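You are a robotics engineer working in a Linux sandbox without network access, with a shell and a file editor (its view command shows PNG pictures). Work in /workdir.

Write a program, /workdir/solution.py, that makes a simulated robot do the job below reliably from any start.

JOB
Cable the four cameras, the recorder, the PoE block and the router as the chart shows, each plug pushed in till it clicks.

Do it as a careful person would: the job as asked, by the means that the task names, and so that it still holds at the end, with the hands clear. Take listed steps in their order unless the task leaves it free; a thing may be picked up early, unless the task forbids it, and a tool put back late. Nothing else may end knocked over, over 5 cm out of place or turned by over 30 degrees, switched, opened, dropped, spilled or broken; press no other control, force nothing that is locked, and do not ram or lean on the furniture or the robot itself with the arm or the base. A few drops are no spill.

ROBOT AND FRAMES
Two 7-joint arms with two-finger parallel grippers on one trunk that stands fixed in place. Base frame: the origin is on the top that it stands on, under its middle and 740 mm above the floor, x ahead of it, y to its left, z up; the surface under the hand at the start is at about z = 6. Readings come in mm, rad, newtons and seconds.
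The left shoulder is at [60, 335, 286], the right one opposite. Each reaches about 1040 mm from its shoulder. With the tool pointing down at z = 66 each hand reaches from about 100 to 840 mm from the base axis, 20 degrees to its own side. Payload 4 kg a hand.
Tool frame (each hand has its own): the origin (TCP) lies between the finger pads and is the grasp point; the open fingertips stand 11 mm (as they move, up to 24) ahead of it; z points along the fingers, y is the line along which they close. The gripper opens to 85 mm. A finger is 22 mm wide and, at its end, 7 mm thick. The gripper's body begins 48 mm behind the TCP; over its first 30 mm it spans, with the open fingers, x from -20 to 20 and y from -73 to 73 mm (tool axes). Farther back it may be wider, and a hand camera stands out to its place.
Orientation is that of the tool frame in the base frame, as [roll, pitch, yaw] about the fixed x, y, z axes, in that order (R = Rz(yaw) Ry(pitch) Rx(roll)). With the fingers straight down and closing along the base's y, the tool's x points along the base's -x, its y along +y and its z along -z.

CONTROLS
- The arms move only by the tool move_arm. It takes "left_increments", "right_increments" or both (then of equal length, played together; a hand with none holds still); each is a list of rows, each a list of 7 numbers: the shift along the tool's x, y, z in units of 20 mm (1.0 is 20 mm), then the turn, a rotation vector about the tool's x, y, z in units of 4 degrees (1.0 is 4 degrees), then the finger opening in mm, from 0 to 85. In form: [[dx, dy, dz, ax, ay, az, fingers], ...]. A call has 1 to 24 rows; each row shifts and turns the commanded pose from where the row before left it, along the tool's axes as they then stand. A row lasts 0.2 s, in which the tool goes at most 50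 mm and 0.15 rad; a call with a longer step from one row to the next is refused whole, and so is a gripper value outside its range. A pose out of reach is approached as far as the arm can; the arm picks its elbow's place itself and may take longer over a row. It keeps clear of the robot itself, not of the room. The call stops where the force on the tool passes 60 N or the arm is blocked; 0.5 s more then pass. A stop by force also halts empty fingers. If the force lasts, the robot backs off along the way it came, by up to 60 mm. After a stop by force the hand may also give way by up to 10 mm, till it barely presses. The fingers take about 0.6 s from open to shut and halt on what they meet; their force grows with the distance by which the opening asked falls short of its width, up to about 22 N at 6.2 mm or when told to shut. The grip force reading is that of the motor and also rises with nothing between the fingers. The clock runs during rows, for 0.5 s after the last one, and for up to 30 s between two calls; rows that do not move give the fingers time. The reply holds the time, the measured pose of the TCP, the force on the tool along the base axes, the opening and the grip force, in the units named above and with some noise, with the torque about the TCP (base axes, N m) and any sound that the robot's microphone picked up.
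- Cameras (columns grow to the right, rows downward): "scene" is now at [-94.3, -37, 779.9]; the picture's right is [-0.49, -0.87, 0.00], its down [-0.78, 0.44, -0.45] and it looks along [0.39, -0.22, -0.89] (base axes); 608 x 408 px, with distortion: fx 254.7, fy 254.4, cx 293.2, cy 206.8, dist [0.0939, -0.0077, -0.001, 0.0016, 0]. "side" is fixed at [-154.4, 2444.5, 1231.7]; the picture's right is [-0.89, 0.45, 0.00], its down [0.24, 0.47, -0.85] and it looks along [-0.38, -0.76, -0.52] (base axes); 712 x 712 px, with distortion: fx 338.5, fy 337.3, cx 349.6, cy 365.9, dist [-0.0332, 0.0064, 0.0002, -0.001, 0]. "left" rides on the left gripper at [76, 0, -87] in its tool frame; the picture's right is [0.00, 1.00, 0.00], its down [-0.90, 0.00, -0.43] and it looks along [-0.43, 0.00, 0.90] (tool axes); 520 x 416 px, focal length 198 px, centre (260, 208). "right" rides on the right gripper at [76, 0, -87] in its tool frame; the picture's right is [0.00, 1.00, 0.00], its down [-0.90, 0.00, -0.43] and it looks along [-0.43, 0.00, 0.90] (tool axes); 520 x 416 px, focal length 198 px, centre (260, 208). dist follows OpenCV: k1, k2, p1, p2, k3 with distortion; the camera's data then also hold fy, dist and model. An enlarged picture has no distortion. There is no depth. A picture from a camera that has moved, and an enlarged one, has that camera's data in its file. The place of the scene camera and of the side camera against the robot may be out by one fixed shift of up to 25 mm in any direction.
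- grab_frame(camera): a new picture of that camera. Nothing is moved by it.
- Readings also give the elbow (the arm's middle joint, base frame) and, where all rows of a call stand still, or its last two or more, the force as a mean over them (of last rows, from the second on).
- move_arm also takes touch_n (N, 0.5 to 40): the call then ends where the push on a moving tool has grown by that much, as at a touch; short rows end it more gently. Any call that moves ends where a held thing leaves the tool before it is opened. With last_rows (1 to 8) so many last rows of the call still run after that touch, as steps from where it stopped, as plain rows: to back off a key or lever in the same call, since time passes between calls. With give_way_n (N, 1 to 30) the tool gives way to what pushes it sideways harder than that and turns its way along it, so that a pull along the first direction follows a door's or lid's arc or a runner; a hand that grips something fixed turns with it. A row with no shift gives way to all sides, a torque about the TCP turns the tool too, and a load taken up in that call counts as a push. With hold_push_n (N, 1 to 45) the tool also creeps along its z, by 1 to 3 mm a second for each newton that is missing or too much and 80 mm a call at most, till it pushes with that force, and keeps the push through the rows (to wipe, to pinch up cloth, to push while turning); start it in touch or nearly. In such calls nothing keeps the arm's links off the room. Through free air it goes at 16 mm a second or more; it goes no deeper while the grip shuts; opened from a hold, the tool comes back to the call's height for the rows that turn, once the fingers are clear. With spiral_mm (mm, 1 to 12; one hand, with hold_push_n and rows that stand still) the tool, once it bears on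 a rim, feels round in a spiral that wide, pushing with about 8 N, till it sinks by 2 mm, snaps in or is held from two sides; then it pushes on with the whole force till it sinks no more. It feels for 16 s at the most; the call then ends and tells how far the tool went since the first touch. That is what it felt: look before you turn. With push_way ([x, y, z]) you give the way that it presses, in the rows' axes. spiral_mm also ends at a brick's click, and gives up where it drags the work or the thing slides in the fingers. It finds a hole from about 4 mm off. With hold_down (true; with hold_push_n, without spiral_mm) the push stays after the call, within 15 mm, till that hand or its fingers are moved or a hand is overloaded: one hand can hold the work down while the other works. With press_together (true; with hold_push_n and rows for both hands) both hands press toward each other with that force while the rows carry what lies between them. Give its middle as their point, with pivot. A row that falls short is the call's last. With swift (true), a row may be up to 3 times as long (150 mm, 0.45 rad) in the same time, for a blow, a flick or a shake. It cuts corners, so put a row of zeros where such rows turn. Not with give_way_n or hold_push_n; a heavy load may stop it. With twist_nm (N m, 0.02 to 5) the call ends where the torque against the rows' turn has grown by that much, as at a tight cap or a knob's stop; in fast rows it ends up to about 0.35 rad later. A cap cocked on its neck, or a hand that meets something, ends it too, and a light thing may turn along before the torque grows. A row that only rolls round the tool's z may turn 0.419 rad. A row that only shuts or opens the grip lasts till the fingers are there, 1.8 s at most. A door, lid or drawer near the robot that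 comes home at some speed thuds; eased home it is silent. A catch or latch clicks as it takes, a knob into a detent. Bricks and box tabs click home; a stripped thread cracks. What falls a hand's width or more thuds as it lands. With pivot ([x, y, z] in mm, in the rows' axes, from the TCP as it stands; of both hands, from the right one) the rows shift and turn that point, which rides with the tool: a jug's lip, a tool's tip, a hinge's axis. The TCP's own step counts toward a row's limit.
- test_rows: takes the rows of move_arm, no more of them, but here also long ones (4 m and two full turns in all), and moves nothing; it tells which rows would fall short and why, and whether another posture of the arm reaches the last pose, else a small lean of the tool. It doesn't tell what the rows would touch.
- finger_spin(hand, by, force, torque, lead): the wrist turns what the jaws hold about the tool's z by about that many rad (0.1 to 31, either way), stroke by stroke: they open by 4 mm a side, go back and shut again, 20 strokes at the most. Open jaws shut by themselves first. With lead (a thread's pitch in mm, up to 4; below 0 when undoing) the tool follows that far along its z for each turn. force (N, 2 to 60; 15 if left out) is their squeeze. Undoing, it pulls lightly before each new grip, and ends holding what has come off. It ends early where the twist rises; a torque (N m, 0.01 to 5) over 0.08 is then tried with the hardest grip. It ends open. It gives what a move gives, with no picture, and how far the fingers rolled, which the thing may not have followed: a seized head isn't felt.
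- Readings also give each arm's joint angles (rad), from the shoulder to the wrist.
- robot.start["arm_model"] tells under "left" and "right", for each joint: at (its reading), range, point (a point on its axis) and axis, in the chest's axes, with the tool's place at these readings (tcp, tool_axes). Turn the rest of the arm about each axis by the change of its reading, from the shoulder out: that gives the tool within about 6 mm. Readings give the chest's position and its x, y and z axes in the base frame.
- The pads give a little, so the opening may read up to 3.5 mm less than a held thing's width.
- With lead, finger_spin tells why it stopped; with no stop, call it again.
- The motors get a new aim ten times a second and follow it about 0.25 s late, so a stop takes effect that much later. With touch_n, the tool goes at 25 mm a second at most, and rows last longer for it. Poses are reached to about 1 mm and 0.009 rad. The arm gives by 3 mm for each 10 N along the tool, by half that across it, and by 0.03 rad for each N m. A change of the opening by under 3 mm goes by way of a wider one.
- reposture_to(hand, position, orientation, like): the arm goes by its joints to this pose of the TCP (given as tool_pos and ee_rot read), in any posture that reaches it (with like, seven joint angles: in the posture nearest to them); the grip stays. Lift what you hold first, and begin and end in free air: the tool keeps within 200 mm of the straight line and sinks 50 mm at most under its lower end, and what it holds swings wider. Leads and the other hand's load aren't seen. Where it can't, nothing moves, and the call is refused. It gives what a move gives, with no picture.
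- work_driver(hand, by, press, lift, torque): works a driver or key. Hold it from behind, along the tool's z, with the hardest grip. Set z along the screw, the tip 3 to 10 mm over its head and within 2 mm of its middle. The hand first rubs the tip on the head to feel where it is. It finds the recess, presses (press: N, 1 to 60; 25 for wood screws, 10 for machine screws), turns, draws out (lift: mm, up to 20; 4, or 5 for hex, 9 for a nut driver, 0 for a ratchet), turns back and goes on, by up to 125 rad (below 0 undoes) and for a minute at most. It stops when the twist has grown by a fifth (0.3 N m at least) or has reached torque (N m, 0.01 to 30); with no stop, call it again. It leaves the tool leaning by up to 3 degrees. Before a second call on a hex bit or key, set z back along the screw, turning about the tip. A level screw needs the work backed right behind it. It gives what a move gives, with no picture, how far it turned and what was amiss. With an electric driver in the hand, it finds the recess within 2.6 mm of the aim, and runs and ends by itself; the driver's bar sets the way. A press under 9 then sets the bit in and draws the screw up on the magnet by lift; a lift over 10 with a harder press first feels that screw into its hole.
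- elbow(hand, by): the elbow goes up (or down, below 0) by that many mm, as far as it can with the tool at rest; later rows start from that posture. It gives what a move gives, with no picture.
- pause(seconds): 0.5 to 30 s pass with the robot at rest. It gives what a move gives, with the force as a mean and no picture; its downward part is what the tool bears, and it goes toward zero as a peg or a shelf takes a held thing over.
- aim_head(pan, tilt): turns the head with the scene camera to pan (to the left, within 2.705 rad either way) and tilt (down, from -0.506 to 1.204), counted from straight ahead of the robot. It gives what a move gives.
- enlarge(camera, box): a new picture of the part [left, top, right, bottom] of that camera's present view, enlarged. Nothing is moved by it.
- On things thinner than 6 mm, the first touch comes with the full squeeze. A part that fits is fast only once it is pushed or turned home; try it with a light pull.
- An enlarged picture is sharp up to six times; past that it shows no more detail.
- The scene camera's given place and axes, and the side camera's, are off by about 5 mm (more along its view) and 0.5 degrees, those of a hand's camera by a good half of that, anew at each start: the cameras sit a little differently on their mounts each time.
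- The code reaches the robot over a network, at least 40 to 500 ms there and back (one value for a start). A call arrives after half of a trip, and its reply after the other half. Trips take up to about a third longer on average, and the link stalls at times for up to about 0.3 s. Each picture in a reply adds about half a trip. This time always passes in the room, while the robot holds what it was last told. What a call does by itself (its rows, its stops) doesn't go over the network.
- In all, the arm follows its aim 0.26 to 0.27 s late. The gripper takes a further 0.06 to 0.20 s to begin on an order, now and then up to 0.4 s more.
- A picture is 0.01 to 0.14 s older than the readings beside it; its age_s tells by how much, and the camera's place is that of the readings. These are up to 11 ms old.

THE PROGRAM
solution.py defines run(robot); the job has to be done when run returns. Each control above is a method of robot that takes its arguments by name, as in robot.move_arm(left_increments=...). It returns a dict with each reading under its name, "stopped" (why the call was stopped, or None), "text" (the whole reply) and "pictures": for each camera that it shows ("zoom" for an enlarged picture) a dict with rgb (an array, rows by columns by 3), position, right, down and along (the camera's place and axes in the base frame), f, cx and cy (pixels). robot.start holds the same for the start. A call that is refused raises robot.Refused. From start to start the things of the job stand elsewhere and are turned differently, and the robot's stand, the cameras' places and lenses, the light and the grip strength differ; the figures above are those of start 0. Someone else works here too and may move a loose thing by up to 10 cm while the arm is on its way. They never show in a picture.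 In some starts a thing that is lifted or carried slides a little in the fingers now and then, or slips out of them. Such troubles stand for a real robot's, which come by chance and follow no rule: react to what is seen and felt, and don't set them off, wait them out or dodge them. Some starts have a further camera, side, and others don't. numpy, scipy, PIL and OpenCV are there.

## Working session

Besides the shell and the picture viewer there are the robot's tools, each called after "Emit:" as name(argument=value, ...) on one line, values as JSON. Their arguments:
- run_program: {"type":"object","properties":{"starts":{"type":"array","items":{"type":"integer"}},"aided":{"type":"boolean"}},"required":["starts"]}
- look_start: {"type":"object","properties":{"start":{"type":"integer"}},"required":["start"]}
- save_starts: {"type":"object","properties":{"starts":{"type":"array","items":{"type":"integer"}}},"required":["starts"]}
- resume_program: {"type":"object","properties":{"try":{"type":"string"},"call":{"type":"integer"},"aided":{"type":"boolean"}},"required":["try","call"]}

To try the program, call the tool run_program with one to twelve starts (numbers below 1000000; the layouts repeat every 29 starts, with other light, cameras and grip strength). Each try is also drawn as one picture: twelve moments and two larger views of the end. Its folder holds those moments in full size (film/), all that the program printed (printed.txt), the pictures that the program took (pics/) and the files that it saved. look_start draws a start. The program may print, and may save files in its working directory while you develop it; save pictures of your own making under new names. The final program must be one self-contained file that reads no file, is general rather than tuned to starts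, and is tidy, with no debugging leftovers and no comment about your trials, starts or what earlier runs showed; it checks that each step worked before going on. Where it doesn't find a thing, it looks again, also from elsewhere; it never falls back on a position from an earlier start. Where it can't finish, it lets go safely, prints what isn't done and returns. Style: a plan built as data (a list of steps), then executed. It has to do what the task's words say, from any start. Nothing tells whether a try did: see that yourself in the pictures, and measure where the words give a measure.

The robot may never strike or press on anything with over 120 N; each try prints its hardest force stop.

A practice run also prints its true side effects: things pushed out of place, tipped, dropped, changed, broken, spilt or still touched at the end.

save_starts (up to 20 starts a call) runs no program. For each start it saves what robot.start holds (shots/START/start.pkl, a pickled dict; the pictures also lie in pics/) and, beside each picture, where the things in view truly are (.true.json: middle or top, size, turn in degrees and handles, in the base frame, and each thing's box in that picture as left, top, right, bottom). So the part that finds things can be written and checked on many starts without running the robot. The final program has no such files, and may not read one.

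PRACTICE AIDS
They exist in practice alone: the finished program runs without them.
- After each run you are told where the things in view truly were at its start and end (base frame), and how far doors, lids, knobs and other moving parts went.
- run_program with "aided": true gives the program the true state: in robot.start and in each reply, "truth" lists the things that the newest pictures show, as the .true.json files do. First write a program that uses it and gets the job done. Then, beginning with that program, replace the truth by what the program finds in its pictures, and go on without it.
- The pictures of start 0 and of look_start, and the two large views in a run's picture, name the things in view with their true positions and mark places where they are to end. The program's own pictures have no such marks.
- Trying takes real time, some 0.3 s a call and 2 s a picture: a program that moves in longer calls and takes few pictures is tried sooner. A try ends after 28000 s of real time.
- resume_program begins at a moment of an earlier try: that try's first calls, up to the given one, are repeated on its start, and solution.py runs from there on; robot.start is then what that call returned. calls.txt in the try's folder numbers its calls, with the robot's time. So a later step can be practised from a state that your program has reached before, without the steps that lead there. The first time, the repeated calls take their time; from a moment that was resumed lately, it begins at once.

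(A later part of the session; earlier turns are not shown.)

```bash
cd /workdir; cat src/a_base.py src/d_arm.py
```

```text
"""Cables four cameras, a recorder, a PoE block and a router with six patch leads.

The hand cameras find everything. Lengths are in mm and, unless said otherwise, angles in degrees.
A thing's own frame has x along the way a plug goes in, y to the left and z up.
"""
import itertools
import pickle  #dev
import re
import time  #dev
from collections import namedtuple

import cv2
import numpy as np
from scipy import ndimage
from scipy.optimize import least_squares
from scipy.spatial.transform import Rotation

X, Y, Z = np.eye(3)
DOWN = np.diag([-1.0, 1.0, -1.0])
LOG = []  #dev
def note(*a):  #dev
    with open('log.txt', 'a') as f:  #dev
        print('%6.1f' % (LOG[0].reply['time'] if LOG else 0), *[np.round(x, 2).tolist() if isinstance(x, (np.ndarray, float, np.floating)) else x for x in a], file=f)  #dev

def keep(view, name, **more):  #dev
    keep.n = getattr(keep, 'n', 0) + 1  #dev
    note('#%d' % keep.n, name)  #dev
    row = LOG[0].row  #dev
    pickle.dump(dict(view.kept, row=row and (row.p, row.R), truth=LOG[0].reply.get('truth'), time=LOG[0].reply['time'], **more), open('%03d_%s.pkl' % (keep.n, name.replace(' ', '')), 'wb'))  #dev


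class Trouble(Exception):
    """A step didn't work; the plan may try it again."""


# ---------------------------------------------------------------- geometry

def turn(axis, degrees):
    return Rotation.from_rotvec(np.radians(degrees) * np.asarray(axis, float)).as_matrix()


def angle_of(R):
    return np.degrees(np.arccos(np.clip((np.trace(R) - 1) / 2, -1, 1)))


def wrapped(degrees):
    return (degrees + 180) % 360 - 180


class Pose:
    def __init__(self, p=(0, 0, 0), R=np.eye(3)):
        self.p, self.R = np.array(p, float), R
    def __repr__(self):  #dev
        return '<%.1f %.1f %.1f | %.1f %.1f %.1f>' % (*self.p, *self.angles)  #dev

    @staticmethod
    def at(p, heading=0.0, dip=0.0, roll=0.0):
        return Pose(p, Rotation.from_euler('ZYX', [heading, dip, roll], degrees=True).as_matrix())

    @property
    def angles(self):
        """Heading, dip (nose down) and roll."""
        R = self.R
        return np.degrees([np.arctan2(R[1, 0], R[0, 0]), -np.arcsin(np.clip(R[2, 0], -1, 1)),
                           np.arctan2(R[2, 1], R[2, 2])])

    @property
    def heading(self):
        return self.angles[0]

    def __mul__(self, other):
        return Pose(self.p + self.R @ other.p, self.R @ other.R)

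    def __call__(self, points):
        return self.p + np.asarray(points, float) @ self.R.T

    def inverse(self):
        return Pose(-self.R.T @ self.p, self.R.T)

    def moved(self, x=0.0, y=0.0, z=0.0):
        """Shifted along the base's axes."""
        return Pose(self.p + [x, y, z], self.R)

    def ahead(self, x=0.0, y=0.0, z=0.0):
        """Shifted along its own axes."""
        return Pose(self([x, y, z]), self.R)

    def at_height(self, z):
        return self.moved(z=z - self.p[2])

    def level(self):
        return Pose.at(self.p, self.heading)

    def between(self, goal, part):
        swing = Rotation.from_matrix(self.R.T @ goal.R).as_rotvec()
        return Pose(self.p + (goal.p - self.p) * part, self.R @ Rotation.from_rotvec(swing * part).as_matrix())

    def nearest_towards(self, goal, pose):
        """The pose on the line to the goal that is nearest to the given one."""
        way = goal.p - self.p
        return self.between(goal, (pose.p - self.p) @ way / max(way @ way, 1e-6))

    def towards(self, goal, mm, degrees):
        """Even steps to the goal, none longer than mm or degrees."""
        swing = Rotation.from_matrix(self.R.T @ goal.R).as_rotvec()
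        n = int(np.ceil(max(np.linalg.norm(goal.p - self.p) / mm, np.degrees(np.linalg.norm(swing)) / degrees, 1e-6)))
        parts = np.arange(1, n + 1) / n
        turns = Rotation.from_rotvec(np.outer(parts, swing)).as_matrix()
        return [Pose(self.p + (goal.p - self.p) * u, self.R @ r) for u, r in zip(parts, turns)]


def hand_at(p, heading=0.0, lean=0.0):
    """The fingers point down, or by lean along the heading; the camera trails behind them."""
    return Pose(p, turn(Z, heading) @ turn(Y, -lean) @ DOWN)


class Chain:
    """An arm's kinematics, from the robot's own model of it."""

    def __init__(self, model, chest):
        self.at = np.array(model['at'])
        self.low, self.high = np.array(model['range']).T
        self.axes = np.array(model['axis'], float)
        self.axes /= np.linalg.norm(self.axes, axis=1)[:, None]
        self.points = np.vstack([model['point'], model['tcp']]) + chest
        self.tool = Rotation.from_matrix(np.array(model['tool_axes']).T).as_matrix()
        points, axes, upright = self.forward(np.zeros(7))
        self.signs, self.upright = np.sign(axes.sum(1)), upright.R
        self.shoulder = np.append(points[0, :2], points[1, 2])
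        self.lengths = np.diff(points[1::2, 2])

    def forward(self, q):
        """The joints' points and axes, and the tool's pose."""
        R, t, points, axes = np.eye(3), np.zeros(3), [], []
        turns = Rotation.from_rotvec(self.axes * (q - self.at)[:, None]).as_matrix()
        for axis, point, r in zip(self.axes, self.points, turns):
            points.append(R @ point + t)
            axes.append(R @ axis)
            t, R = t + R @ (point - r @ point), R @ r
        points.append(R @ self.points[7] + t)
        return np.array(points), np.array(axes), Pose(points[7], R @ self.tool)

    def posture(self, pose, swivel, flipped):
        """Joint angles for a pose, with the elbow swung from its top by swivel; None out of reach."""
        upper, fore, hand = self.lengths
        aim = pose.p.copy()
        for _ in range(3):
            wrist = aim - pose.R[:, 2] * hand - self.shoulder
            span = np.linalg.norm(wrist)
            bend = (span ** 2 - upper ** 2 - fore ** 2) / (2 * upper * fore)
            if abs(bend) > 0.99:
                return None
            way = wrist / span
            up = turn(way, swivel) @ (Z - way * way[2]) / np.hypot(*way[:2])
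            along = (span ** 2 + upper ** 2 - fore ** 2) / (2 * span * upper)
            elbow = way * along + up * np.sqrt(1 - along ** 2)
            q = [np.arctan2(elbow[1], elbow[0]), np.arccos(elbow[2])]
            frame = Rotation.from_euler('ZY', q).as_matrix()
            q += [np.arctan2(wrist @ frame[:, 1], wrist @ frame[:, 0]), np.arccos(bend)]
            M = (frame @ Rotation.from_euler('ZY', q[2:]).as_matrix()).T @ pose.R @ self.upright.T
            q += [np.arctan2(M[1, 2], M[0, 2]), np.arccos(np.clip(M[2, 2], -1, 1)), np.arctan2(M[2, 1], -M[2, 0])]
            if flipped:
                q[4:] = q[4] + np.pi, -q[5], q[6] + np.pi
            q = np.radians(wrapped(np.degrees(q) * self.signs))
            aim += pose.p - self.forward(q)[2].p
        return q

    def follow(self, q, route):
        """The postures that the arm passes through when its tool goes along the route."""
        points, axes, tool = self.forward(q)
        last = tool
        for goal in route:
            for step in last.towards(goal, 20, 6):
                for _ in range(2):
                    J = np.vstack([np.cross(axes, points[7] - points[:7]).T / 1000, axes.T])
                    miss = np.append((step.p - tool.p) / 1000, Rotation.from_matrix(step.R @ tool.R.T).as_rotvec())
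                    q = q + J.T @ np.linalg.solve(J @ J.T + 1e-5 * np.eye(6), miss)
                    points, axes, tool = self.forward(q)
                yield q, points, tool, np.linalg.norm(step.p - tool.p)
            last = goal


# ---------------------------------------------------------------- pictures

CAMERA = Pose([76, 0, -87], np.array([[0, 1, 0], [-0.9028, 0, -0.43], [-0.43, 0, 0.9028]]).T)


def fingertips(opening):
    """How far the fingertips stand ahead of the tool's origin."""
    return 24.5 - 13.5 * (opening / 85) ** 2


class View:
    """A hand camera's picture, placed in the base frame."""

    def __init__(self, picture, opening, correction=Pose(), shift=np.zeros(3)):
        axes = np.array([picture['right'], picture['down'], picture['along']], float).T
        self.given = Pose(picture['position'], Rotation.from_matrix(axes).as_matrix())
        self.camera = self.given.moved(*shift) * correction
        self.tool = self.given.moved(*shift) * CAMERA.inverse()
        self.picture, self.rgb, self.opening, self.blurred = picture, picture['rgb'], opening, {}
        self.kept = dict(pic=picture, opening=opening, corr=(correction.p, correction.R), shift=shift)  #dev
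        self.f, self.centre = picture['f'], np.array([picture['cx'], picture['cy']]) - 0.5

    def project(self, points):
        seen = (points - self.camera.p) @ self.camera.R
        return seen[..., :2] / np.maximum(seen[..., 2:], 1.0) * self.f + self.centre

    def cast(self, point, z):
        """Where a point seems to lie on the level z."""
        ray = point - self.camera.p
        return self.camera.p + ray * (z - self.camera.p[2]) / ray[2]

    def sample(self, image, points):
        uv = self.project(points).astype(np.float32)
        return cv2.remap(image, uv[..., 0], uv[..., 1], cv2.INTER_LINEAR, borderMode=cv2.BORDER_REPLICATE)

    def shows(self, points):
        """Which points lie in the picture and aren't behind the fingers."""
        uv = self.project(points)
        shown = (uv > 0).all(-1) & (uv < np.array(self.rgb.shape[1::-1]) - 1).all(-1)
        eye = self.tool.inverse()(self.camera.p)
        ray = self.tool.inverse()(points) - eye
        for side in (11.0, -11.0):
            part = (side - eye[0]) / np.minimum(ray[..., 0], -1e-6)
            behind_tip = fingertips(self.opening) + 1 - (eye[2] + part * ray[..., 2])
            beside = np.abs(eye[1] + part * ray[..., 1]) - self.opening / 2
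            shown &= (part > 1) | (behind_tip < 0) | (beside > 10 + behind_tip) | ((beside < -1) & (behind_tip < 55))
        return shown

    def logs(self, blur=0.0):
        """Logarithms of red, green and blue: their differences don't depend on the light."""
        blur = round(blur, 1)
        if blur not in self.blurred:
            image = self.rgb.astype(np.float32)
            self.blurred[blur] = np.log((cv2.GaussianBlur(image, (0, 0), blur) if blur else image) + 10)
        return self.blurred[blur]


class Plan:
    """A picture of a level as seen from above: rows run along x, columns along y."""

    def __init__(self, low, high, z, grain):
        self.low, self.grain = np.array(low, float), grain
        x, y = np.meshgrid(np.arange(low[0], high[0], grain), np.arange(low[1], high[1], grain), indexing='ij')
        self.points = np.stack([x, y, np.full_like(x, z)], -1)

    def value(self, image, points):
        cells = (np.asarray(points)[..., :2] - self.low) / self.grain
        return ndimage.map_coordinates(image.astype(np.float32), np.moveaxis(cells, -1, 0), order=1)

    def of(self, view):
        return view.sample(view.logs(), self.points), view.shows(self.points)


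# ---------------------------------------------------------------- the arms

FRAME, FOCAL = np.array([520, 416]), 198.2
HAND_BALLS = np.array([[76, 0, -87, 25], [-30, 0, -120, 25], [45, 0, -165, 25], [0, 0, -125, 40],
                       [0, 38, -55, 22], [0, -38, -55, 22], [0, 20, -20, 15], [0, -20, -20, 15],
                       [0, 10, 10, 11], [0, -10, 10, 11]], float)
MAST_BALLS = np.array([[-z / 9, 0, z, 45] for z in range(0, 800, 60)], float)


def balls(points, tool):
    """The arm as balls (x, y, z, radius), from its shoulder to its hand."""
    joints = [points[1], points[3], points[5], tool([0, 0, -165])]
    links = np.vstack([np.linspace(a, b, n) for a, b, n in zip(joints, joints[1:], (7, 6, 4))])
    return np.vstack([np.column_stack([links, np.full(len(links), 46.0)]),
                      np.column_stack([tool(HAND_BALLS[:, :3]), HAND_BALLS[:, 3]])])


def gap_between(a, b):
    return (np.linalg.norm(a[:, None, :3] - b[None, :, :3], axis=2) - a[:, None, 3] - b[None, :, 3]).min()


class Arm:
    def __init__(self, cell, name):
        self.cell, self.name = cell, name
        self.chain = Chain(cell.reply['arm_model'][name], np.array(cell.reply['chest position']))
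        self.side = np.sign(self.chain.shoulder[1])
        self.opening = float(np.clip(self.reading('opening'), 0, 85))
        self.correction, self.shift = Pose(), np.zeros(3)
        self.other, self.parked = None, False
        self.row = None        # the row's pose by this arm's readings
        self.load = None       # the pose of what it holds, in the tool's frame
        self.aim = self.pose   # the commanded pose; the hand lands a little off it, anew with each move

    def reading(self, what):
        return np.array(self.cell.reply[f'{self.name}_{what}'], float)

    @property
    def pose(self):
        return Pose(self.reading('tool_pos'), Rotation.from_euler('xyz', self.reading('ee_rot')).as_matrix())

    @property
    def joints(self):
        return self.reading('joint angles')

    def body(self, q=None):
        points, _, tool = self.chain.forward(self.joints if q is None else q)
        return balls(points, tool)

    # ------------------------------------------------------------ planning

    def pedestal(self):
        return np.array([[*self.chain.shoulder[:2], z, 48] for z in range(40, 300, 60)])

    def margin(self, states, other):
        """The least room (mm) along the states, to the surroundings, the robot and the joints' ends."""
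        least, hand = 40.0, len(HAND_BALLS)
        fixed = np.vstack([MAST_BALLS, self.other.pedestal(), other])
        own = self.pedestal()
        for q, points, tool, miss in states:
            body = balls(points, tool)[2:]
            ends = np.minimum(q - self.chain.low, self.chain.high - q) * [200, 200, 200, 500, 200, 200, 200]
            least = min(least, gap_between(body, fixed) - 10, gap_between(body[-hand - 4:], own) - 10,
                        40 - 10 * miss, ends.min() - 5)
            if self.cell.row is not None:
                gaps = room_at(self.cell.row.inverse()(body[:, :3])) - body[:, 3]
                least = min(least, gaps[:-hand].min() - 15, 40 + 10 * gaps[-hand:].min())
            if least < -30:
                break
        return least

    def swing(self, postures):
        """The states on the way through the postures, by the joints."""
        for start, end in zip(postures, postures[1:]):
            for q in np.linspace(start, end, 3 + int(np.abs(end - start).max() * 6))[1:]:
                points, _, tool = self.chain.forward(q)
                yield q, points, tool, max(0.0, 110 - tool.p[2])

    def ratings(self, route, other):
        """(margin along the route, posture) for postures at the route's start."""
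        for swivel, flipped in itertools.product((0, -15, 15, -30, 30, -45, 45), (True, False)):
            q = self.chain.posture(route[0], swivel, flipped)
            if q is not None:
                yield self.margin(self.chain.follow(q, route), other) - (swivel / 20) ** 2, q

    def postures(self, route, other):
        return sorted(self.ratings(route, other), key=lambda entry: -entry[0])

    def can(self, route):
        """Whether some posture has room for the route, once the other arm is out of the way."""
        ends = (self.chain.posture(pose, 0, False) for pose in route)
        if not all(q is not None and q[3] < self.chain.high[3] - 0.04 for q in ends):
            return False
        other = self.other.body() if self.other.parked else self.other.pedestal()
        return any(margin > 8 for margin, _ in self.ratings(route, other))

    # ------------------------------------------------------------ moving

    def move(self, *route, mm=40, rest=0, opening=None, **options):
        """Goes along the route in straight lines, mm to a row, and rests for some rows; tells if nothing stopped it."""
        self.opening, self.parked = self.opening if opening is None else float(opening), False
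        poses, rows, stopped = [self.aim], [], None
        for start, goal in zip((self.aim, *route), route):
            for step in start.towards(goal, mm, min(7.0, max(2.0, mm / 4))):
                change = poses[-1].inverse() * step
                shift = np.round(change.p / 20, 2)   # the robot takes rows to two decimals
                swing = np.round(np.degrees(Rotation.from_matrix(change.R).as_rotvec()) / 4, 2)
                rows.append([*shift.tolist(), *swing.tolist(), self.opening])
                poses.append(poses[-1] * Pose(shift * 20, Rotation.from_rotvec(np.radians(swing * 4)).as_matrix()))
        rows += [[0.0] * 6 + [self.opening]] * rest
        for first in range(0, len(rows), 24):
            stopped = self.cell.call('move_arm', **{f'{self.name}_increments': rows[first:first + 24]}, **options)['stopped']
            if stopped:
                note('   stopped', self.name, re.sub('.*hand.: ', '', stopped)[:60], self.pose, self.reading('contact_force'))  #dev
                break
        self.aim = poses[-1]
        if stopped:
            row = re.search(r'row (\d+)', stopped)
            row = first + int(row[1]) if row else len(poses)
            touched = 'asked' in stopped and row < len(poses)
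            self.aim = poses[row - 1].nearest_towards(poses[row], self.pose) if touched else self.pose
        if route:
            off = self.aim.inverse() * self.pose
            self.aim = self.aim.between(self.pose, 0.2 if np.linalg.norm(off.p) < 2.5 and angle_of(off.R) < 1.5 else 1)
        return not stopped

    def nudge(self, *route, force, mm=20, opening=None):
        """Goes slowly along the route till it meets that force; tells whether it got to the end."""
        return self.move(*route, mm=mm, opening=opening, touch_n=force)

    def grip(self, opening, rows=4):
        self.move(opening=opening, rest=rows)
        return float(self.reading('opening'))

    def travel(self, *route, then=(), mm=40, opening=None):
        """Goes through free air along the route, in a posture that also suits the poses that come then."""
        other = self.other.body()
        margin = self.margin(self.chain.follow(self.joints, [*route, *then]), other)
        note('   travel', self.name, route[-1], 'margin', margin)  #dev
        if margin < np.clip(self.margin(self.chain.follow(self.joints, [self.pose]), other) - 3, -5, 12):
            route = self.change_posture(route, then, margin, other)
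        if not self.move(*route, mm=mm, rest=1, opening=opening) or np.linalg.norm(self.pose.p - route[-1].p) > 12:
            raise Trouble(f'the {self.name} hand did not get where it was sent')

    def change_posture(self, route, then, margin, other):
        """Takes a better posture, high over the route's start, if there is one, and gives the route that is left."""
        here, choices = self.pose, []
        first = next((i for i, pose in enumerate(route) if np.linalg.norm((pose.p - here.p)[:2]) > 1), len(route) - 1)
        aloft = [q for _, q in self.postures([hand_at((400, self.side * 250, 480))], other)]
        for height, cost in ((140, 0), (280, 3)):
            start, station = (pose.at_height(max(pose.p[2], height)) for pose in (here, route[first]))
            rise = list(self.chain.follow(self.joints, [start]))
            risen, rising = rise[-1][0], self.margin(rise[2:], other) + 15
            for better, q in self.postures([station, *route[first:], *then], other)[:6]:
                by = [min(aloft, key=lambda via: np.linalg.norm(via - end)) for end in (risen, q)]
                for way in ([risen, q], [risen, by[0], q], [risen, *by, q]):
                    room = min(better, rising, self.margin(list(self.swing(way))[1:], other) + 8)
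                    choices.append((min(room, 28) - cost - 3 * np.abs(np.diff(way, axis=0)).max(1).sum(), room, start, way))
                    if room > min(better, 28) - 1:
                        break
            if any(room > 26 for _, room, _, _ in choices):
                break
        choices = [choice for choice in choices if choice[1] > max(margin + 4, 0)]
        if not choices:
            if margin < 0:
                raise Trouble(f'the {self.name} arm has no room for its way')
            return route
        _, room, start, way = max(choices, key=lambda choice: choice[0])
        note('   reposture', self.name, way[-1], len(way), room)  #dev
        self.move(start)
        for q in way[1:]:
            self.swing_to(q)
        return route[first:]

    def swing_to(self, q, splits=3):
        """Goes to the posture by the joints, in parts where the robot refuses the whole."""
        pose, half = self.chain.forward(q)[2], (self.joints + q) / 2
        path = np.array([tool.p for _, _, tool, _ in self.swing([self.joints, q])])
        chord = np.linspace(self.pose.p, pose.p, len(path) + 1)[1:]
        if np.linalg.norm(path - chord, axis=1).max() < 170 and path[:, 2].min() > chord[:, 2].min() - 40 or not splits:
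            try:
                self.cell.call('reposture_to', hand=self.name, position=pose.p.tolist(), like=q.tolist(),
                               orientation=Rotation.from_matrix(pose.R).as_euler('xyz').tolist())
                self.aim = self.pose
                return
            except Trouble:
                if not splits:
                    raise
        self.swing_to(half, splits - 1)
        self.swing_to(q, splits - 1)

    def park(self):
        """Goes up and out to its own side."""
        if not self.parked:
            risen = self.pose.at_height(max(self.pose.p[2], 150))
            spot = (350, 480, 380) if self.side > 0 else (370, -330, 380)
            goals = [hand_at(spot, heading) for heading in (0, -40, 40, -80, 80)]
            self.travel(risen, max(goals, key=lambda goal: min(25, self.margin(
                self.chain.follow(self.joints, [risen, goal]), self.other.body()))))
            self.parked = True

    # ------------------------------------------------------------ looking

    def view(self, picture):
        return View(picture, float(self.reading('opening')), self.correction, self.shift)

    def look(self, target, width):
        """An enlarged picture that spans about width (mm) at the target."""
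        seen = (self.pose * CAMERA * self.correction).inverse()(target)
        half = np.clip(width / np.linalg.norm(seen) * FOCAL / FRAME[0], 1 / 6, 1) * FRAME / 2
        middle = np.clip(seen[:2] / max(seen[2], 1.0) * FOCAL + FRAME / 2, half, FRAME - half)
        box = np.round(np.concatenate([middle - half, middle + half])).astype(int).tolist()
        return self.view(self.cell.call('enlarge', camera=self.name, box=box)['pictures']['zoom'])

    def learn_camera(self):
        """Looks at the recorder from several sides to learn how the camera sits, and where the row is."""
        row = self.cell.row
        middle = row(RECORDER_MARKS[[0, -1]].mean(0))
        poses = [hand_at(middle + offset, heading, lean) for offset, heading, lean in (
            ((40, 80, 110), 0, 0), ((20, 0, 75), -45, 0), ((10, 0, 95), 0, 14), ((20, 0, 75), 45, 0), ((40, -80, 110), 0, 0))]
        self.travel(self.pose.at_height(max(self.pose.p[2], 220)), poses[0].at_height(220), then=poses, opening=85)
        views, offsets = [], []
        for pose in poses:
            self.travel(pose)
            views.append(self.look(middle, 215))
            keep(views[-1], f'{self.name}_cal')  #dev
            offsets.append((self.pose * CAMERA).p - views[-1].given.p)
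        self.shift = np.mean(offsets, 0)
        self.correction, self.row = calibrate([View(view.picture, 85, shift=self.shift) for view in views], row)
        self.cell.row = self.row
```

```bash
cd /workdir; cat src/b_pattern.py src/c_things.py src/c_plugs.py src/c_sockets.py src/e_scene.py
```

```text
def grid(x, y):
    """Level points, 1 mm apart, over the two ranges."""
    return np.stack(np.meshgrid(np.arange(*x), np.arange(*y), [0]), -1).reshape(-1, 3)


BRIGHT = np.array([1.0, 1.0, 1.0]) / 3
YELLOW = np.array([0.5, 0.5, -1.0])
BLUE = np.array([-1.0, 0.0, 1.0])


class Pattern:
    """The edges of a thing, each with the change of colour that one expects when crossing it inwards."""

    def __init__(self):
        self.points, self.inward, self.facing, self.cues = (np.zeros((0, 3)) for _ in range(4))

    def edge(self, start, end, inward, facing, cue, spacing):
        n = max(2, round(np.linalg.norm(np.subtract(end, start)) / spacing))
        points = start + np.outer((np.arange(n) + 0.5) / n, np.subtract(end, start))
        self.points = np.vstack([self.points, points])
        self.inward = np.vstack([self.inward, np.tile(inward, (n, 1))])
        self.facing = np.vstack([self.facing, np.tile(facing, (n, 1))])
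        self.cues = np.vstack([self.cues, np.tile(cue, (n, 1))])
        return self

    def panel(self, x, y, z, cue, spacing, sides='+-lr'):
        """A rectangle on top (z is a number) or in front (x is a number); the other two are ranges.

        Its sides are l and r along y, and + and - along the other range.
        """
        on_top = np.ndim(z) == 0
        way, facing, span = (X, Z, x) if on_top else (Z, -X, z)
        level = Z * z if on_top else X * x
        for side, value, inward in (('-', span[0], way), ('+', span[1], -way)):
            if side in sides:
                self.edge(level + way * value + Y * y[0], level + way * value + Y * y[1], inward, facing, cue, spacing)
        for side, value, inward in (('r', y[0], Y), ('l', y[1], -Y)):
            if side in sides:
                self.edge(level + Y * value + way * span[0], level + Y * value + way * span[1], inward, facing, cue, spacing)
        return self

    def scores(self, views, pose, changes, gap):
        """How well the views agree, from -1 to 1, with the pose changed by each (x, y, z, roll, dip, heading)."""
        middle = self.points.mean(0)
        turns = pose.R @ Rotation.from_rotvec(np.radians(changes[:, 3:])).as_matrix()
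        middles = pose(middle + changes[:, :3])[:, None]
        total = np.zeros(len(changes))
        for view in views:
            sight = pose.inverse()(view.camera.p) - self.points
            seen = (sight * self.facing).sum(1) > 0.1 * np.linalg.norm(sight, axis=1)
            if not seen.any():
                continue
            pixel = np.linalg.norm(sight, axis=1).mean() / view.f
            image = view.logs(max(0.6, 0.5 * gap / pixel))
            inner, outer = (middles + (self.points - middle + side * gap * self.inward)[seen] @ turns.transpose(0, 2, 1)
                            for side in (1, -1))
            step = ((view.sample(image, inner) - view.sample(image, outer)) * self.cues[seen]).sum(-1)
            total += (step / (np.abs(step) + 0.2) * view.shows(inner)).mean(1)
        return total / len(views)

    def changed(self, pose, change):
        middle = self.points.mean(0)
        swing = Rotation.from_rotvec(np.radians(change[3:])).as_matrix()
        return pose * Pose(middle + change[:3] - swing @ middle, swing)

    def fit(self, views, pose, ranges, gaps, samples=320):
        """The best pose within the ranges around the given one, and its score; each gap is a finer search."""
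        random = np.random.default_rng(0)
        ranges = np.array(ranges, float)
        size = self.points.var(0)
        per_mm = np.append(np.ones(3), np.degrees(1 / np.sqrt(size.sum() - size + 1)))
        changes = random.uniform(-ranges, ranges, (samples * 5, 6))
        for gap in gaps:
            for spread in (0.8, 0.5, 0.3, 0.15):
                best = changes[np.argsort(-self.scores(views, pose, changes, gap))[:samples // 16]]
                noise = random.normal(0, np.minimum(ranges / 2, gap * per_mm) * spread, (samples, 6))
                noise[::16] = 0
                changes = np.clip(np.repeat(best, 16, 0) + noise, -ranges, ranges)
        scores = self.scores(views, pose, changes, gaps[-1])
        best = changes[np.argsort(-scores)[:12]]
        alike = (np.abs(best - best[0]) < gaps[-1] * per_mm).all(1)
        return self.changed(pose, best[alike].mean(0)), scores.max()

    def edges_seen(self, view, pose, reach):
        """For the points whose edge shows within reach: their indices, pixels, and the edge's normal in mm a pixel."""
        steps = np.linspace(-reach, reach, 25)
        lines = pose(self.points[:, None] + steps[:, None] * self.inward[:, None])
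        colours = np.exp(view.sample(view.logs(0.7), lines))
        slopes = np.gradient((colours / colours.mean(1, keepdims=True) * self.cues[:, None]).sum(-1), axis=1)
        weights = np.maximum(slopes - 0.6 * slopes.max(1, keepdims=True), 0) + 1e-9
        offsets = weights @ steps / weights.sum(1)
        sight = pose.inverse()(view.camera.p) - self.points
        good = np.flatnonzero((np.maximum(slopes, 0).sum(1) > 0.12) & (slopes.sum(1) > 0.06) & view.shows(lines[:, 12])
                              & (weights @ steps ** 2 / weights.sum(1) - offsets ** 2 < (reach / 3) ** 2)
                              & ((sight * self.facing).sum(1) > 0.1 * np.linalg.norm(sight, axis=1)))
        points = (self.points + offsets[:, None] * self.inward)[good]
        pixels = view.project(pose(points))
        along = view.project(pose(points + np.cross(self.inward, self.facing)[good])) - pixels
        normals = along[:, ::-1] * [1, -1] / np.linalg.norm(along, axis=1, keepdims=True)
        return good, pixels, normals * np.linalg.norm(sight[good], axis=1, keepdims=True) / view.f

    def refine(self, views, pose, expected, doubts, reaches=(0.9, 0.5)):
        """Lays the edges on those in the views, weighed against an expected pose with its six doubts.

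        Gives the pose, and the share of the edges that agree with it.
        """
        middle = self.points.mean(0)

        def misses(change):
            moved = self.changed(pose, change)
            off = expected.inverse() * moved
            turned = np.degrees(Rotation.from_matrix(off.R).as_rotvec())
            edges = [((view.project(moved(self.points[good])) - pixels) * normals).sum(1) / 0.2
                     for view, (good, pixels, normals) in zip(views, seen)]
            edges = np.concatenate(edges)
            return np.concatenate([np.append(off(middle) - middle, turned) / doubts, edges / (1 + edges ** 2) ** 0.25])

        for reach in reaches:
            seen = [self.edges_seen(view, pose, reach) for view in views]
            result = least_squares(misses, np.zeros(6))
            pose = self.changed(pose, result.x)
        return pose, (np.abs(result.fun[6:]) < 1).sum() / (len(self.points) * len(views))


# ---------------------------------------------------------------- the things on the bench
# The row of devices has its origin on the bench, under the recorder's port PoE 1.

RECORDER_TOP = 41.2
RECORDER_MARKS = np.array([[3.5, y, RECORDER_TOP] for y in (0, -32, -64, -96, -160)])

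ROW = (Pattern()
       .panel((0, 152), (-184, 24), RECORDER_TOP, -BRIGHT, 12)
       .panel((0, 92), (-317, -209), 34.0, BRIGHT, 10)
       .panel((0, 80), (-453, -341), 34.0, BLUE - BRIGHT, 10))

MARKS = Pattern()
for mark in RECORDER_MARKS:
    MARKS.panel((mark[0] - 2.1, mark[0] + 2.1), (mark[1] - 1.6, mark[1] + 1.6), RECORDER_TOP, BRIGHT, 1.0)

PORTS = {'camera A': (0, 204, 14.2), 'recorder PoE 1': (0, 0, 16.2), 'recorder PoE 2': (0, -32, 16.2),
         'recorder PoE 3': (0, -64, 16.2), 'recorder LAN': (0, -160, 16.2), 'router 1': (0, -232, 16.2),
         'router 2': (0, -264, 16.2), 'PoE block uplink': (0, -366, 16.2), 'PoE block 1': (0, -404, 16.2),
         'camera D': (0, -530, 14.2)}
OPENING = Pattern().panel(0, (-6.3, 6.3), (-4.1, 7.0), -BRIGHT, 1.0)

# What stands about the row and has to be kept clear of: a box's lowest and highest corner, and a radius around it.
FAR = 2000
OBSTACLES = np.array([
    (-FAR, -FAR, -FAR, FAR, -640, FAR, 0),    # side wall
    (340, -FAR, -FAR, FAR, FAR, FAR, 0),      # back wall
    (-FAR, -FAR, -FAR, FAR, FAR, 0, 0),       # bench
    (195, -520, 0, FAR, 0, 360, 0),           # chart
    (175, 18, 0, FAR, 165, 132, 0),           # bullet cameras
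    (65, 204, 0, 65, 204, 15, 43),            # dome camera A: foot, ball and port
    (65, 204, 0, 65, 204, 59, 34),
    (0, 192, 0, 30, 216, 27, 0),
    (65, -530, 0, 65, -530, 15, 43),          # dome camera D
    (65, -530, 0, 65, -530, 59, 34),
    (0, -542, 0, 30, -518, 27, 0),
    (0, -455, 0, 152, 24, 42, 0),             # recorder, router and PoE block
    (20, 385, 0, FAR, FAR, 330, 0),           # the neighbouring job's chart
], float)


def room_at(points):
    """How far points in the row's frame are from the nearest obstacle."""
    points = np.asarray(points)[..., None, :]
    outside = np.maximum(np.maximum(OBSTACLES[:, :3] - points, points - OBSTACLES[:, 3:6]), 0)
    return (np.linalg.norm(outside, axis=-1) - OBSTACLES[:, 6]).min(-1)


def find_row(views):
    """The row's pose, roughly, from wide views."""
    places = np.array([(x, y, 0, 0, 0, 0) for x in range(250, 560, 6) for y in range(-250, 360, 6)], float)
    best = places[ROW.scores(views, Pose(), places, 8.0).argmax()]
    return ROW.fit(views, Pose(best[:3]), (10, 10, 0, 0, 0, 5), (5.0, 2.5))[0]


def find_marks(view, row, slack):
    """The white marks over the recorder's ports that the view shows, and their pixels."""
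    steps = np.arange(-slack, slack + 0.1, 0.7)
    changes = np.array([(x, y, 0, 0, 0, heading) for x in steps for y in steps for heading in (-0.8, 0, 0.8)])
    best = changes[MARKS.scores([view], row, changes, 0.9).argmax()]
    pose, score = MARKS.fit([view], MARKS.changed(row, best), (1.5, 1.5, 0, 0, 0, 1), (0.8,), 96)
    marks, pixels = [], []
    for mark in RECORDER_MARKS:
        centre = pose(mark)
        for _ in range(2):
            plan = Plan(centre[:2] - 3.2, centre[:2] + 3.25, centre[2], 0.1)
            light = view.sample(view.rgb, plan.points).mean(-1)
            dark, bright = np.percentile(light, [25, 90])
            weight = np.clip((light - dark) / (bright - dark + 1), 0.3, 0.7) - 0.3 + 1e-9
            centre = np.tensordot(weight, plan.points, 2) / weight.sum()
        if bright > 2 * dark and np.linalg.norm(centre - pose(mark)) < 1.2 and view.shows(plan.points).all():
            marks.append(mark)
            pixels.append(view.project(centre))
    note('marks', pose, score, len(marks))  #dev
    return np.reshape(marks, (-1, 3)), np.reshape(pixels, (-1, 2))


def calibrate(views, row):
    """How the camera really sits on its mount, and the row's pose, from views of the recorder's marks."""
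    def unpack(v):
        return Pose(v[:3], Rotation.from_rotvec(np.radians(v[3:6])).as_matrix()), Pose.at(v[6:9], v[9])

    def misses(v):
        correction, pose = unpack(v)
        rows = [v[:3] / 3, v[3:6] / 0.3, v[8:9] / 0.2]
        for view, (marks, pixels) in zip(views, sightings):
            view.camera = view.tool * CAMERA * correction
            rows.append((view.project(pose(marks)) - pixels).ravel() / 0.2)
        return np.concatenate(rows)

    values = [0] * 6 + [*row.p, row.heading]
    for slack in (20, 6, 2):
        sightings = [find_marks(view, unpack(values)[1], slack) for view in views]
        values = least_squares(misses, values, loss='soft_l1').x
        miss = np.percentile(np.abs(misses(values)), 90) * 0.2
        note('calibration', values, miss)  #dev
    if miss > 0.8 or sum(len(marks) >= 3 for marks, _ in sightings) < len(views) - 1:
        raise Trouble("the recorder's marks weren't seen well")
    return unpack(values)


# ---------------------------------------------------------------- the leads
# A plug's origin is in its middle.

TIP, SEATED = 22.3, 12.5   # the plug's tip, and how far that goes into a port
BOOT = -3.5                # the middle of the block that the fingers hold

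# Each lead's colour against the bench's, as logarithms of red, green and blue, and the cue for its edges.
Colour = namedtuple('Colour', 'tint cue')
COLOURS = {'white': Colour((0.37, 0.34, 0.29), 2 * BRIGHT),
           'black': Colour((-1.0, -1.03, -1.06), -BRIGHT),
           'red': Colour((0.06, -0.78, -0.85), np.array([0.8, -0.4, -0.4])),
           'orange': Colour((0.25, -0.28, -0.79), np.array([0.7, 0.0, -0.7])),
           'pink': Colour((0.33, -0.11, 0.01), np.array([1.6, -1.2, -0.4])),
           'purple': Colour((-0.35, -0.67, -0.14), np.array([0.2, -1.4, 1.2]))}
SHADES = (0, -0.25, -0.45)   # the bench itself, and shadows on it


def with_latch(pattern, spacing):
    pattern.edge((22.4, -2.6, 5.3), (22.4, 2.6, 5.3), -X, Z, BRIGHT, spacing / 2)
    for side in (1, -1):
        pattern.edge((12.3, side * 2.93, 5.5), (22, side * 2.93, 5.2), -side * Y, Z, BRIGHT, spacing)
        pattern.edge((11.9, side * 1.9, 5.6), (11.9, side * 2.7, 5.6), X, Z, BRIGHT, spacing / 2)
        pattern.edge((3.5, side * 1.6, 7.6), (11.5, side * 1.6, 5.9), -side * Y, Z, BRIGHT, spacing)
    return pattern.edge((2.7, -1.3, 7.6), (2.7, 1.3, 7.6), X, Z, BRIGHT, spacing / 3)


def with_ribs(pattern, cue, spacing):
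    for side in (1, -1):
        pattern.edge((-11, side * 5.1, 0), (-22, side * 3.5, 0), -side * Y, Z, cue, spacing)
        pattern.edge((-25, side * 2.35, 0), (-33, side * 2.35, 0), -side * Y, Z, cue, spacing)
    return pattern


def boot_pattern(colour, spacing, half_width=6.6, top=4.8):
    """A plug's coloured part, which looks much the same whichever way up it lies."""
    cue, pattern = COLOURS[colour].cue, Pattern()
    for side in (1, -1):
        pattern.edge((-7.5, side * half_width, top - 1.5), (3, side * half_width, top - 1.5), -side * Y, Z, cue, spacing * 0.7)
        pattern.edge((3.3, side * (half_width - 2), top), (3.3, side * (half_width - 0.6), top), -X, Z, cue, spacing / 4)
    return with_ribs(pattern, cue, spacing)


def plug_pattern(colour, spacing):
    return with_latch(boot_pattern(colour, spacing), spacing)


def held_pattern(colour):
    """What shows of a plug between the fingers, where its boot lies in their shade."""
    pattern = with_ribs(with_latch(Pattern(), 1.0), COLOURS[colour].cue, 2.5)
    for side in (1, -1):
        pattern.edge((3.3, side * 2.5, 4.8), (3.3, side * 5.0, 4.8), -X, Z, -BRIGHT, 0.6)
    return pattern


def lead_masks(view, plan):
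    """Where on the plan each colour shows."""
    logs, shown = plan.of(view)
    coarse = max(1, round(1.5 / plan.grain))
    levels = np.clip((logs[::coarse, ::coarse] - 2.3) * 75, 0, 255).astype(np.uint8)
    bench = cv2.resize(cv2.medianBlur(levels, 41), logs.shape[1::-1]) / 75 + 2.3
    misfits = []
    for tint in [*SHADES, *(colour.tint for colour in COLOURS.values())]:
        off = logs - bench - tint
        misfits.append(off.var(-1) / 0.06 ** 2 + off.mean(-1) ** 2 / 0.2 ** 2)
    nearest = np.argmin(misfits, 0)
    return {name: (nearest == index) & shown for index, name in enumerate(COLOURS, len(SHADES))}


def find_plugs(view, plan, mask, colour):
    """(score, pose) for each plug of that colour that lies on the plan, the plainest first."""
    solid = ndimage.binary_fill_holes(ndimage.binary_closing(mask, iterations=2))
    width = ndimage.distance_transform_edt(solid) * plan.grain
    peaks = np.argwhere((width == ndimage.maximum_filter(width, round(11 / plan.grain))) & (width > 3.5) & (width < 10))
    pattern, tried, found = plug_pattern(colour, 2.0), [], []
    for peak in sorted(peaks, key=lambda cell: -width[tuple(cell)]):
        middle = plan.points[tuple(peak)]
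        if len(tried) == 8 or any(np.linalg.norm(middle - other) < 7 for other in tried):
            continue
        tried.append(middle)
        guesses = [Pose.at(middle, heading).ahead(-BOOT) for heading in range(0, 360, 10)]
        guesses.sort(key=lambda pose: -pattern.scores([view], pose, np.zeros((1, 6)), 2.0)[0])
        other = next(pose for pose in guesses if abs(wrapped(pose.heading - guesses[0].heading)) > 35)
        found.append(max((pattern.fit([view], guess, (5, 4, 0, 0, 0, 15), (1.8, 1.1), 96)[::-1]
                          for guess in (guesses[0], other)), key=lambda entry: entry[0]))
    plugs = []
    for score, pose in sorted(found, key=lambda entry: -entry[0]):
        flanks = min(plan.value(solid, pose(grid((-8, 1), y))).mean() for y in ((3, 6), (-5, -2)))
        cable = plan.value(solid, pose(grid((-40, -12), (-1, 2)))).mean()
        apart = all((np.abs(other.inverse()(pose(BOOT * X))[:2]) > (36, 8)).any() for _, other in plugs)
        if score > 0.3 and flanks > 0.55 and cable > 0.4 and apart:
            plugs.append((score, pose))
    return plugs


# ---------------------------------------------------------------- the bullet cameras' loose sockets
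# A socket's origin is in its face, on the line along which a plug goes in.

SOCKETS = {'camera B': 'B', 'camera C': 'C'}
SOCKET_AXIS = 8.6
LABEL = np.array([11.6, 0, 11.2])
SOCKET = (Pattern()
          .panel((LABEL[0] - 7.5, LABEL[0] + 7.5), (-7.5, 7.5), LABEL[2], YELLOW, 1.2)
          .edge((3, -8, 10.6), (3, 8, 10.6), X, Z, BRIGHT, 1.0))


def yellow(tints):
    return (tints @ YELLOW > 0.55) & (tints[..., 0] - tints[..., 1] < 0.33)


def label_mask(view, plan):
    logs, shown = plan.of(view)
    return yellow(logs - np.median(logs[shown], 0)) & shown


def letter_on(view, socket):
    """B has a bar across its middle, where C is open."""
    def shade(x, y):
        return view.sample(view.logs(), socket(LABEL + np.stack(np.meshgrid(x, y, [0]), -1)[:, :, 0]))[..., :2].mean()
    paper, stem = shade([-4, 0, 4], [-5.5, 5.5]), shade([-2, 0, 2], [1.6, 2.2])
    note('letter', paper, stem, shade([0, 0.4, 0.8], [-1.4, -0.6, 0.2]))  #dev
    return 'B' if shade([0, 0.4, 0.8], [-1.4, -0.6, 0.2]) < (paper + stem) / 2 else 'C'


def find_sockets(view, row):
    """The poses of the sockets that lie with their labels up, by their letters."""
    plan = Plan(row.p[:2] + (-70, -20), row.p[:2] + (200, 182), SOCKET_AXIS + LABEL[2], 0.5)
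    patches, count = ndimage.label(ndimage.binary_fill_holes(ndimage.binary_closing(label_mask(view, plan), iterations=2)))
    found = []
    for index in range(1, count + 1):
        points = plan.points[patches == index]
        if 90 < len(points) * plan.grain ** 2 < 400:
            guesses = [Pose.at(points.mean(0), heading).ahead(*-LABEL) for heading in range(0, 360, 10)]
            guess = max(guesses, key=lambda pose: SOCKET.scores([view], pose, np.zeros((1, 6)), 1.5)[0])
            pose, score = SOCKET.fit([view], guess, (2, 2, 0, 0, 0, 8), (1.5, 0.8), 96)
            note('socket', row.inverse() * pose, score)  #dev
            if score > 0.35:
                found.append((score, letter_on(view, pose), pose))
    return {letter: pose for _, letter, pose in sorted(found, key=lambda entry: entry[0])}


# ---------------------------------------------------------------- what lies on the bench

PLAIN = 0.4   # a lower score may not be a plug at all


class Scene:
    """The leads that one view from above shows within a rectangle."""

    def __init__(self, view, row, low, high, grain):
        self.view, self.row, self.plan = view, row, Plan(low, high, 5.0, grain)
        spots = row.inverse()(self.plan.points)
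        self.open = (room_at(spots + 20 * Z) > 2) & (spots[..., 1] < 330) & view.shows(self.plan.points)
        self.masks = {name: mask & self.open for name, mask in lead_masks(view, self.plan).items()}
        self.masks['white'] &= spots[..., 0] < -3   # farther back lie the cameras' own white cables

    def plugs(self, colour):
        """(score, pose) for each plug of that colour that isn't in a port, the plainest first."""
        found = find_plugs(self.view, self.plan, self.masks[colour], colour)
        return [(score, plug) for score, plug in found if not self.in_port(plug)]

    def in_port(self, plug):
        for port in PORTS.values():
            boot = self.view.cast(self.row(port - (TIP - SEATED - BOOT) * X), 5)
            if np.linalg.norm(boot - plug(BOOT * X)) < 9 and abs(wrapped(plug.heading - self.row.heading)) < 20:
                return True
        bench = np.median(self.view.sample(self.view.logs(), self.plan.points[::10, ::10]), (0, 1))
        label = plug.at_height(SOCKET_AXIS + LABEL[2])(grid((15, 27), (-6, 7)))
        return yellow(self.view.sample(self.view.logs(), label[None]) - bench).mean() > 0.25

    def lead(self, colour):
        """The points of a lead, without stray specks."""
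        patches, _ = ndimage.label(self.taken([colour]), np.ones((3, 3)))
        sizes = np.bincount(patches.ravel()) * self.plan.grain ** 2
        return self.plan.points[(patches > 0) & (sizes[patches] > 150)]

    def is_left(self, colour, plug):
        """Whether the plug ends the left leg of its U."""
        return plug.inverse()(self.lead(colour))[:, 1].sum() < 0

    def taken(self, colours):
        """Where one of those leads lies."""
        size = max(2, round(2 / self.plan.grain))
        return ndimage.binary_opening(np.any([self.masks[colour] for colour in colours], 0), np.ones((size, size)))

    def covered(self, pose, x, y, but=None):
        """How many square mm of a rectangle about the pose lie on leads."""
        return self.plan.value(self.taken(set(COLOURS) - {but}), pose(grid(x, y))).sum()

    def lying_on(self, colour):
        """For each other lead, how many square mm of it lie in the breaks of this one."""
        size = round(12 / self.plan.grain)
        own, bridged = np.zeros_like(self.open, np.uint8), np.zeros_like(self.open)
        own[tuple(np.round((self.lead(colour)[:, :2] - self.plan.low) / self.plan.grain).astype(int).T)] = 1
        for heading in range(0, 180, 15):
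            reach = np.round(size * turn(Z, heading)[:2, 0]).astype(int)
            line = cv2.line(np.zeros((2 * size + 1,) * 2, np.uint8), (size - reach).tolist(), (size + reach).tolist(), 1)
            bridged |= cv2.morphologyEx(own, cv2.MORPH_CLOSE, line) > 0
        return {other: (bridged & self.taken([other])).sum() * self.plan.grain ** 2 for other in COLOURS if other != colour}

    def trace(self, colour, plug):
        """Poses along the cable behind a plug, 5 mm apart and facing the plug."""
        middle = ndimage.gaussian_filter(self.masks[colour].astype(np.float32), 2 / self.plan.grain)
        poses = [plug.level().ahead(-22)]
        while len(poses) < 24:
            ways = [poses[-1] * Pose.at((0, 0, 0), bend) for bend in (0, -4, 4, -8, 8, -13, 13, -19, 19)]
            scores = [self.plan.value(middle, way(np.outer([-4, -7, -10, -14, -18], X))).mean() for way in ways]
            if max(scores) < 0.2:
                break
            poses.append(ways[np.argmax(scores)].ahead(-5))
        return poses[1:]
```

```bash
cd /workdir; cat src/y_dev.py dev/b.sh dev/lg.sh dev/wh.py dev/sv.py dev/pm.py dev/off.py; ls runs; ls runs/019_start2 | head -20
```

```text
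class Cell:
    def __init__(self, robot):
        self.robot, self.reply, self.row = robot, robot.start, None
        LOG[:]=[self]
        self.left, self.right = Arm(self,'left'), Arm(self,'right')
        self.left.other, self.right.other = self.right, self.left
    def call(self, control, **a):
        reply = getattr(self.robot, control)(**a)
        if control!='enlarge': self.reply = reply
        return reply
#!/bin/bash
cd /workdir; dev/build.sh src/e_scene.py src/f_holds.py src/g_job.py "$@" && python3 dev/lint.py
#!/bin/bash
# usage: lg.sh run from to [extra exclude]
awk -v a=$2 -v b=$3 '$1>=a && $1<=b' runs/$1/log.txt | grep -v "travel\|marks\|calibration\|stopped\|letter\|costs\|PLAN\|harder\|opening${4:+\\|$4}" | sed 's/np.float64//g; s/ -0.0 0.0>/>/g; s/ 5.1 |/ |/g' | cut -c1-140
exec(open('/workdir/dev/off.py').read())
# usage: wh.py scale cols which(first|last|both) runs...
ims=[]
for r in sys.argv[4:]:
    fs=sorted(glob.glob(f'{r}/*survey.pkl'))
    if sys.argv[3]!='last': ims.append(whole(fs[:3],float(sys.argv[1]),r))
    if sys.argv[3]!='first': ims.append(whole(fs[-3:],float(sys.argv[1]),r))
sheet(ims,int(sys.argv[2]))
exec(open('/workdir/dev/off.py').read())
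# usage: sv.py cols scale pkl...   (survey or above pictures with masks)
ims=[]
for f in sys.argv[3:]:
    v=load(f)
    if 'survey' in f: m=v.tool.p-(45,0,290); sc=Scene(v,v.row,m[:2]-(190,250),m[:2]+(190,250),1.0)
    else: m=Pose(*v.d['guess'])([-20,0,0]); sc=Scene(v,v.row,m[:2]-85,m[:2]+85,0.5)
    ims.append(draw(sc,float(sys.argv[2]),f[5:]))
sheet(ims,int(sys.argv[1]))
import sys,pickle,os
from PIL import Image, ImageDraw
# usage: pm.py out cols scale pkl...
out,cols,sc=sys.argv[1],int(sys.argv[2]),float(sys.argv[3])
ims=[]
for f in sys.argv[4:]:
    d=pickle.load(open(f,'rb'))
    i=Image.fromarray(d['pic']['rgb']).rotate(180); i=i.resize((int(i.width*sc),int(i.height*sc)),Image.LANCZOS)
    ImageDraw.Draw(i).text((3,3),f.split('/')[-2].split('_')[-1]+' '+os.path.basename(f)[:-4],fill=(255,255,0)); ims.append(i)
w=max(i.width for i in ims);h=max(i.height for i in ims)
W=Image.new('RGB',(w*cols,h*((len(ims)+cols-1)//cols)))
for j,i in enumerate(ims): W.paste(i,((j%cols)*w,(j//cols)*h))
W.save(out); print(W.size)
import sys,pickle,glob,json,os
sys.path.insert(0,'/workdir')
import numpy as np
np.set_printoptions(precision=2,suppress=True,linewidth=170)
src=''.join(open(f'/workdir/src/{p}.py').read() for p in os.environ.get('PARTS','a_base b_pattern c_things c_plugs c_sockets d_arm').split())
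exec(compile(src,'parts','exec'))
def note(*a): 
    if VERB[0]: print(*a)
VERB=[False]
def load(f,corr=None,opening=85,**k):
    d=pickle.load(open(f,'rb'))
    v=View(d['pic'],d.get('opening',opening),corr if corr is not None else Pose(*d['corr']),d.get('shift',np.zeros(3))); v.d=d; v.name=f
    if d.get('row') is not None: v.row=Pose(*d['row'])
    return v
from PIL import Image, ImageDraw
def cal_run(r,h,row):
    vs=[load(f'/workdir/runs/{r}/{h}_cal{i}.pkl',Pose()) for i in range(4)]
    px=[find_marks(v,row) for v in vs]
    def un(x): return Pose(x[:3],Rotation.from_rotvec(np.radians(x[3:6])).as_matrix()),Pose.at([*x[6:8],x[9]],x[8])
    def mis(x):
        c,P=un(x); out=[x[:3]/3,x[3:6]/.3,x[9:]/1.5]
        for v,p in zip(vs,px):
            v.camera=v.given*c; out.append((v.project(P(RECORDER_MARKS))-p).ravel()/.15)
        return np.concatenate(out)
    return un(least_squares(mis,[0]*6+[*row.p[:2],0,0]).x)
def patch(v,frame,o,ex,ey,w,h,res,step=5,label=''):
    """ortho patch; o = local point at top-left, ex/ey unit local directions"""
    i,j=np.meshgrid(np.arange(int(w/res)),np.arange(int(h/res)))
    o,ex,ey=map(lambda a:np.array(a,float),(o,ex,ey))
    P=frame(o+i[...,None]*res*ex+j[...,None]*res*ey)
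    I=Image.fromarray(v.sample(v.rgb,P)); d=ImageDraw.Draw(I)
    for t in np.arange(-1000,1000,1.0):
        u=(t-o@np.abs(ex))*ex.sum()/res
        if 0<=u<I.width:
            d.line([u,0,u,3 if t%step else 8],fill=(255,0,0))
            if t%step==0: d.text((u+2,8),'%g'%t,fill=(255,0,0))
        u=(t-o@np.abs(ey))*ey.sum()/res
        if 0<=u<I.height:
            d.line([0,u,3 if t%step else 8,u],fill=(255,0,0))
            if t%step==0: d.text((10,u-5),'%g'%t,fill=(255,0,0))
    d.text((30,I.height-12),label,fill=(0,255,0))
    return np.array(I)
def sheet(ims,cols,out='/workdir/v/a.png'):
    h=max(i.shape[0] for i in ims); w=max(i.shape[1] for i in ims)
    W=np.zeros((h*((len(ims)+cols-1)//cols),w*cols,3),np.uint8)
    for j,i in enumerate(ims): W[j//cols*h:j//cols*h+i.shape[0],j%cols*w:j%cols*w+i.shape[1]]=i
    Image.fromarray(W).save(out); print(W.shape)
exec(compile(open('/workdir/src/e_scene.py').read(),'scene','exec'))
PAL={'white':(255,255,255),'black':(0,255,0),'red':(255,0,0),'orange':(255,160,0),'pink':(255,150,220),'purple':(120,0,255)}
def draw(sc,scale=1,label=''):
    im=sc.view.sample(sc.view.rgb,sc.plan.points); m=np.full_like(im,70); m[~sc.open]=30
    for c,k in sc.masks.items(): m[k]=PAL[c]
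    o=np.hstack([im[::-1,::-1],m[::-1,::-1]]); I=Image.fromarray(cv2.resize(o,None,fx=scale,fy=scale,interpolation=cv2.INTER_AREA)); ImageDraw.Draw(I).text((2,2),label,fill=(255,255,0)); return np.array(I)
def whole(files,scale=1.0,label=''):
    vs=[load(f) for f in files]; row=vs[0].row
    pl=Plan(row.p[:2]+(-330,-650),row.p[:2]+(90,330),5,1/scale); out=np.zeros(pl.points.shape,np.uint8); best=np.full(pl.points.shape[:2],1e9)
    for v in vs:
        d=np.abs(pl.points[...,1]-v.camera.p[1])+1e6*~v.shows(pl.points); k=(d<best)&(d<1e6); out[k]=v.sample(v.rgb,pl.points)[k]; best[k]=d[k]
    I=Image.fromarray(out[::-1,::-1]); ImageDraw.Draw(I).text((2,2),label,fill=(255,255,0)); return np.array(I)
003_start0
004_start0
005_start0
006_start0
006_start1
006_start3
006_start4
007_start0
007_start4
007_start6
007_start9
008_start0
008_start6
009_start0
009_start6
009_start9
010_start0
010_start35
010_start9
011_start0
012_start0
013_start0
013_start13
013_start2
013_start6
014_start0
015_start0
016_start0
017_start0
017_start13
017_start2
018_start0
018_start13
018_start2
019_start0
019_start13
019_start2
019_start4
019_start6
019_start9
001_left_cal.pkl
002_left_cal.pkl
003_left_cal.pkl
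004_left_cal.pkl
005_left_cal.pkl
006_right_cal.pkl
007_right_cal.pkl
008_right_cal.pkl
009_right_cal.pkl
010_right_cal.pkl
011_chart.pkl
012_survey.pkl
013_survey.pkl
014_survey.pkl
015_survey.pkl
016_above_purple.pkl
017_behind_purple.pkl
018_held_purple.pkl
019_held_purple.pkl
020_survey.pkl
```

```bash
cd /workdir; python3 dev/wh.py 0.75 2 both runs/019_start0 runs/019_start2 runs/019_start4 runs/019_start6 runs/019_start9 runs/019_start13
```

```text
(1890, 1470, 3)
```

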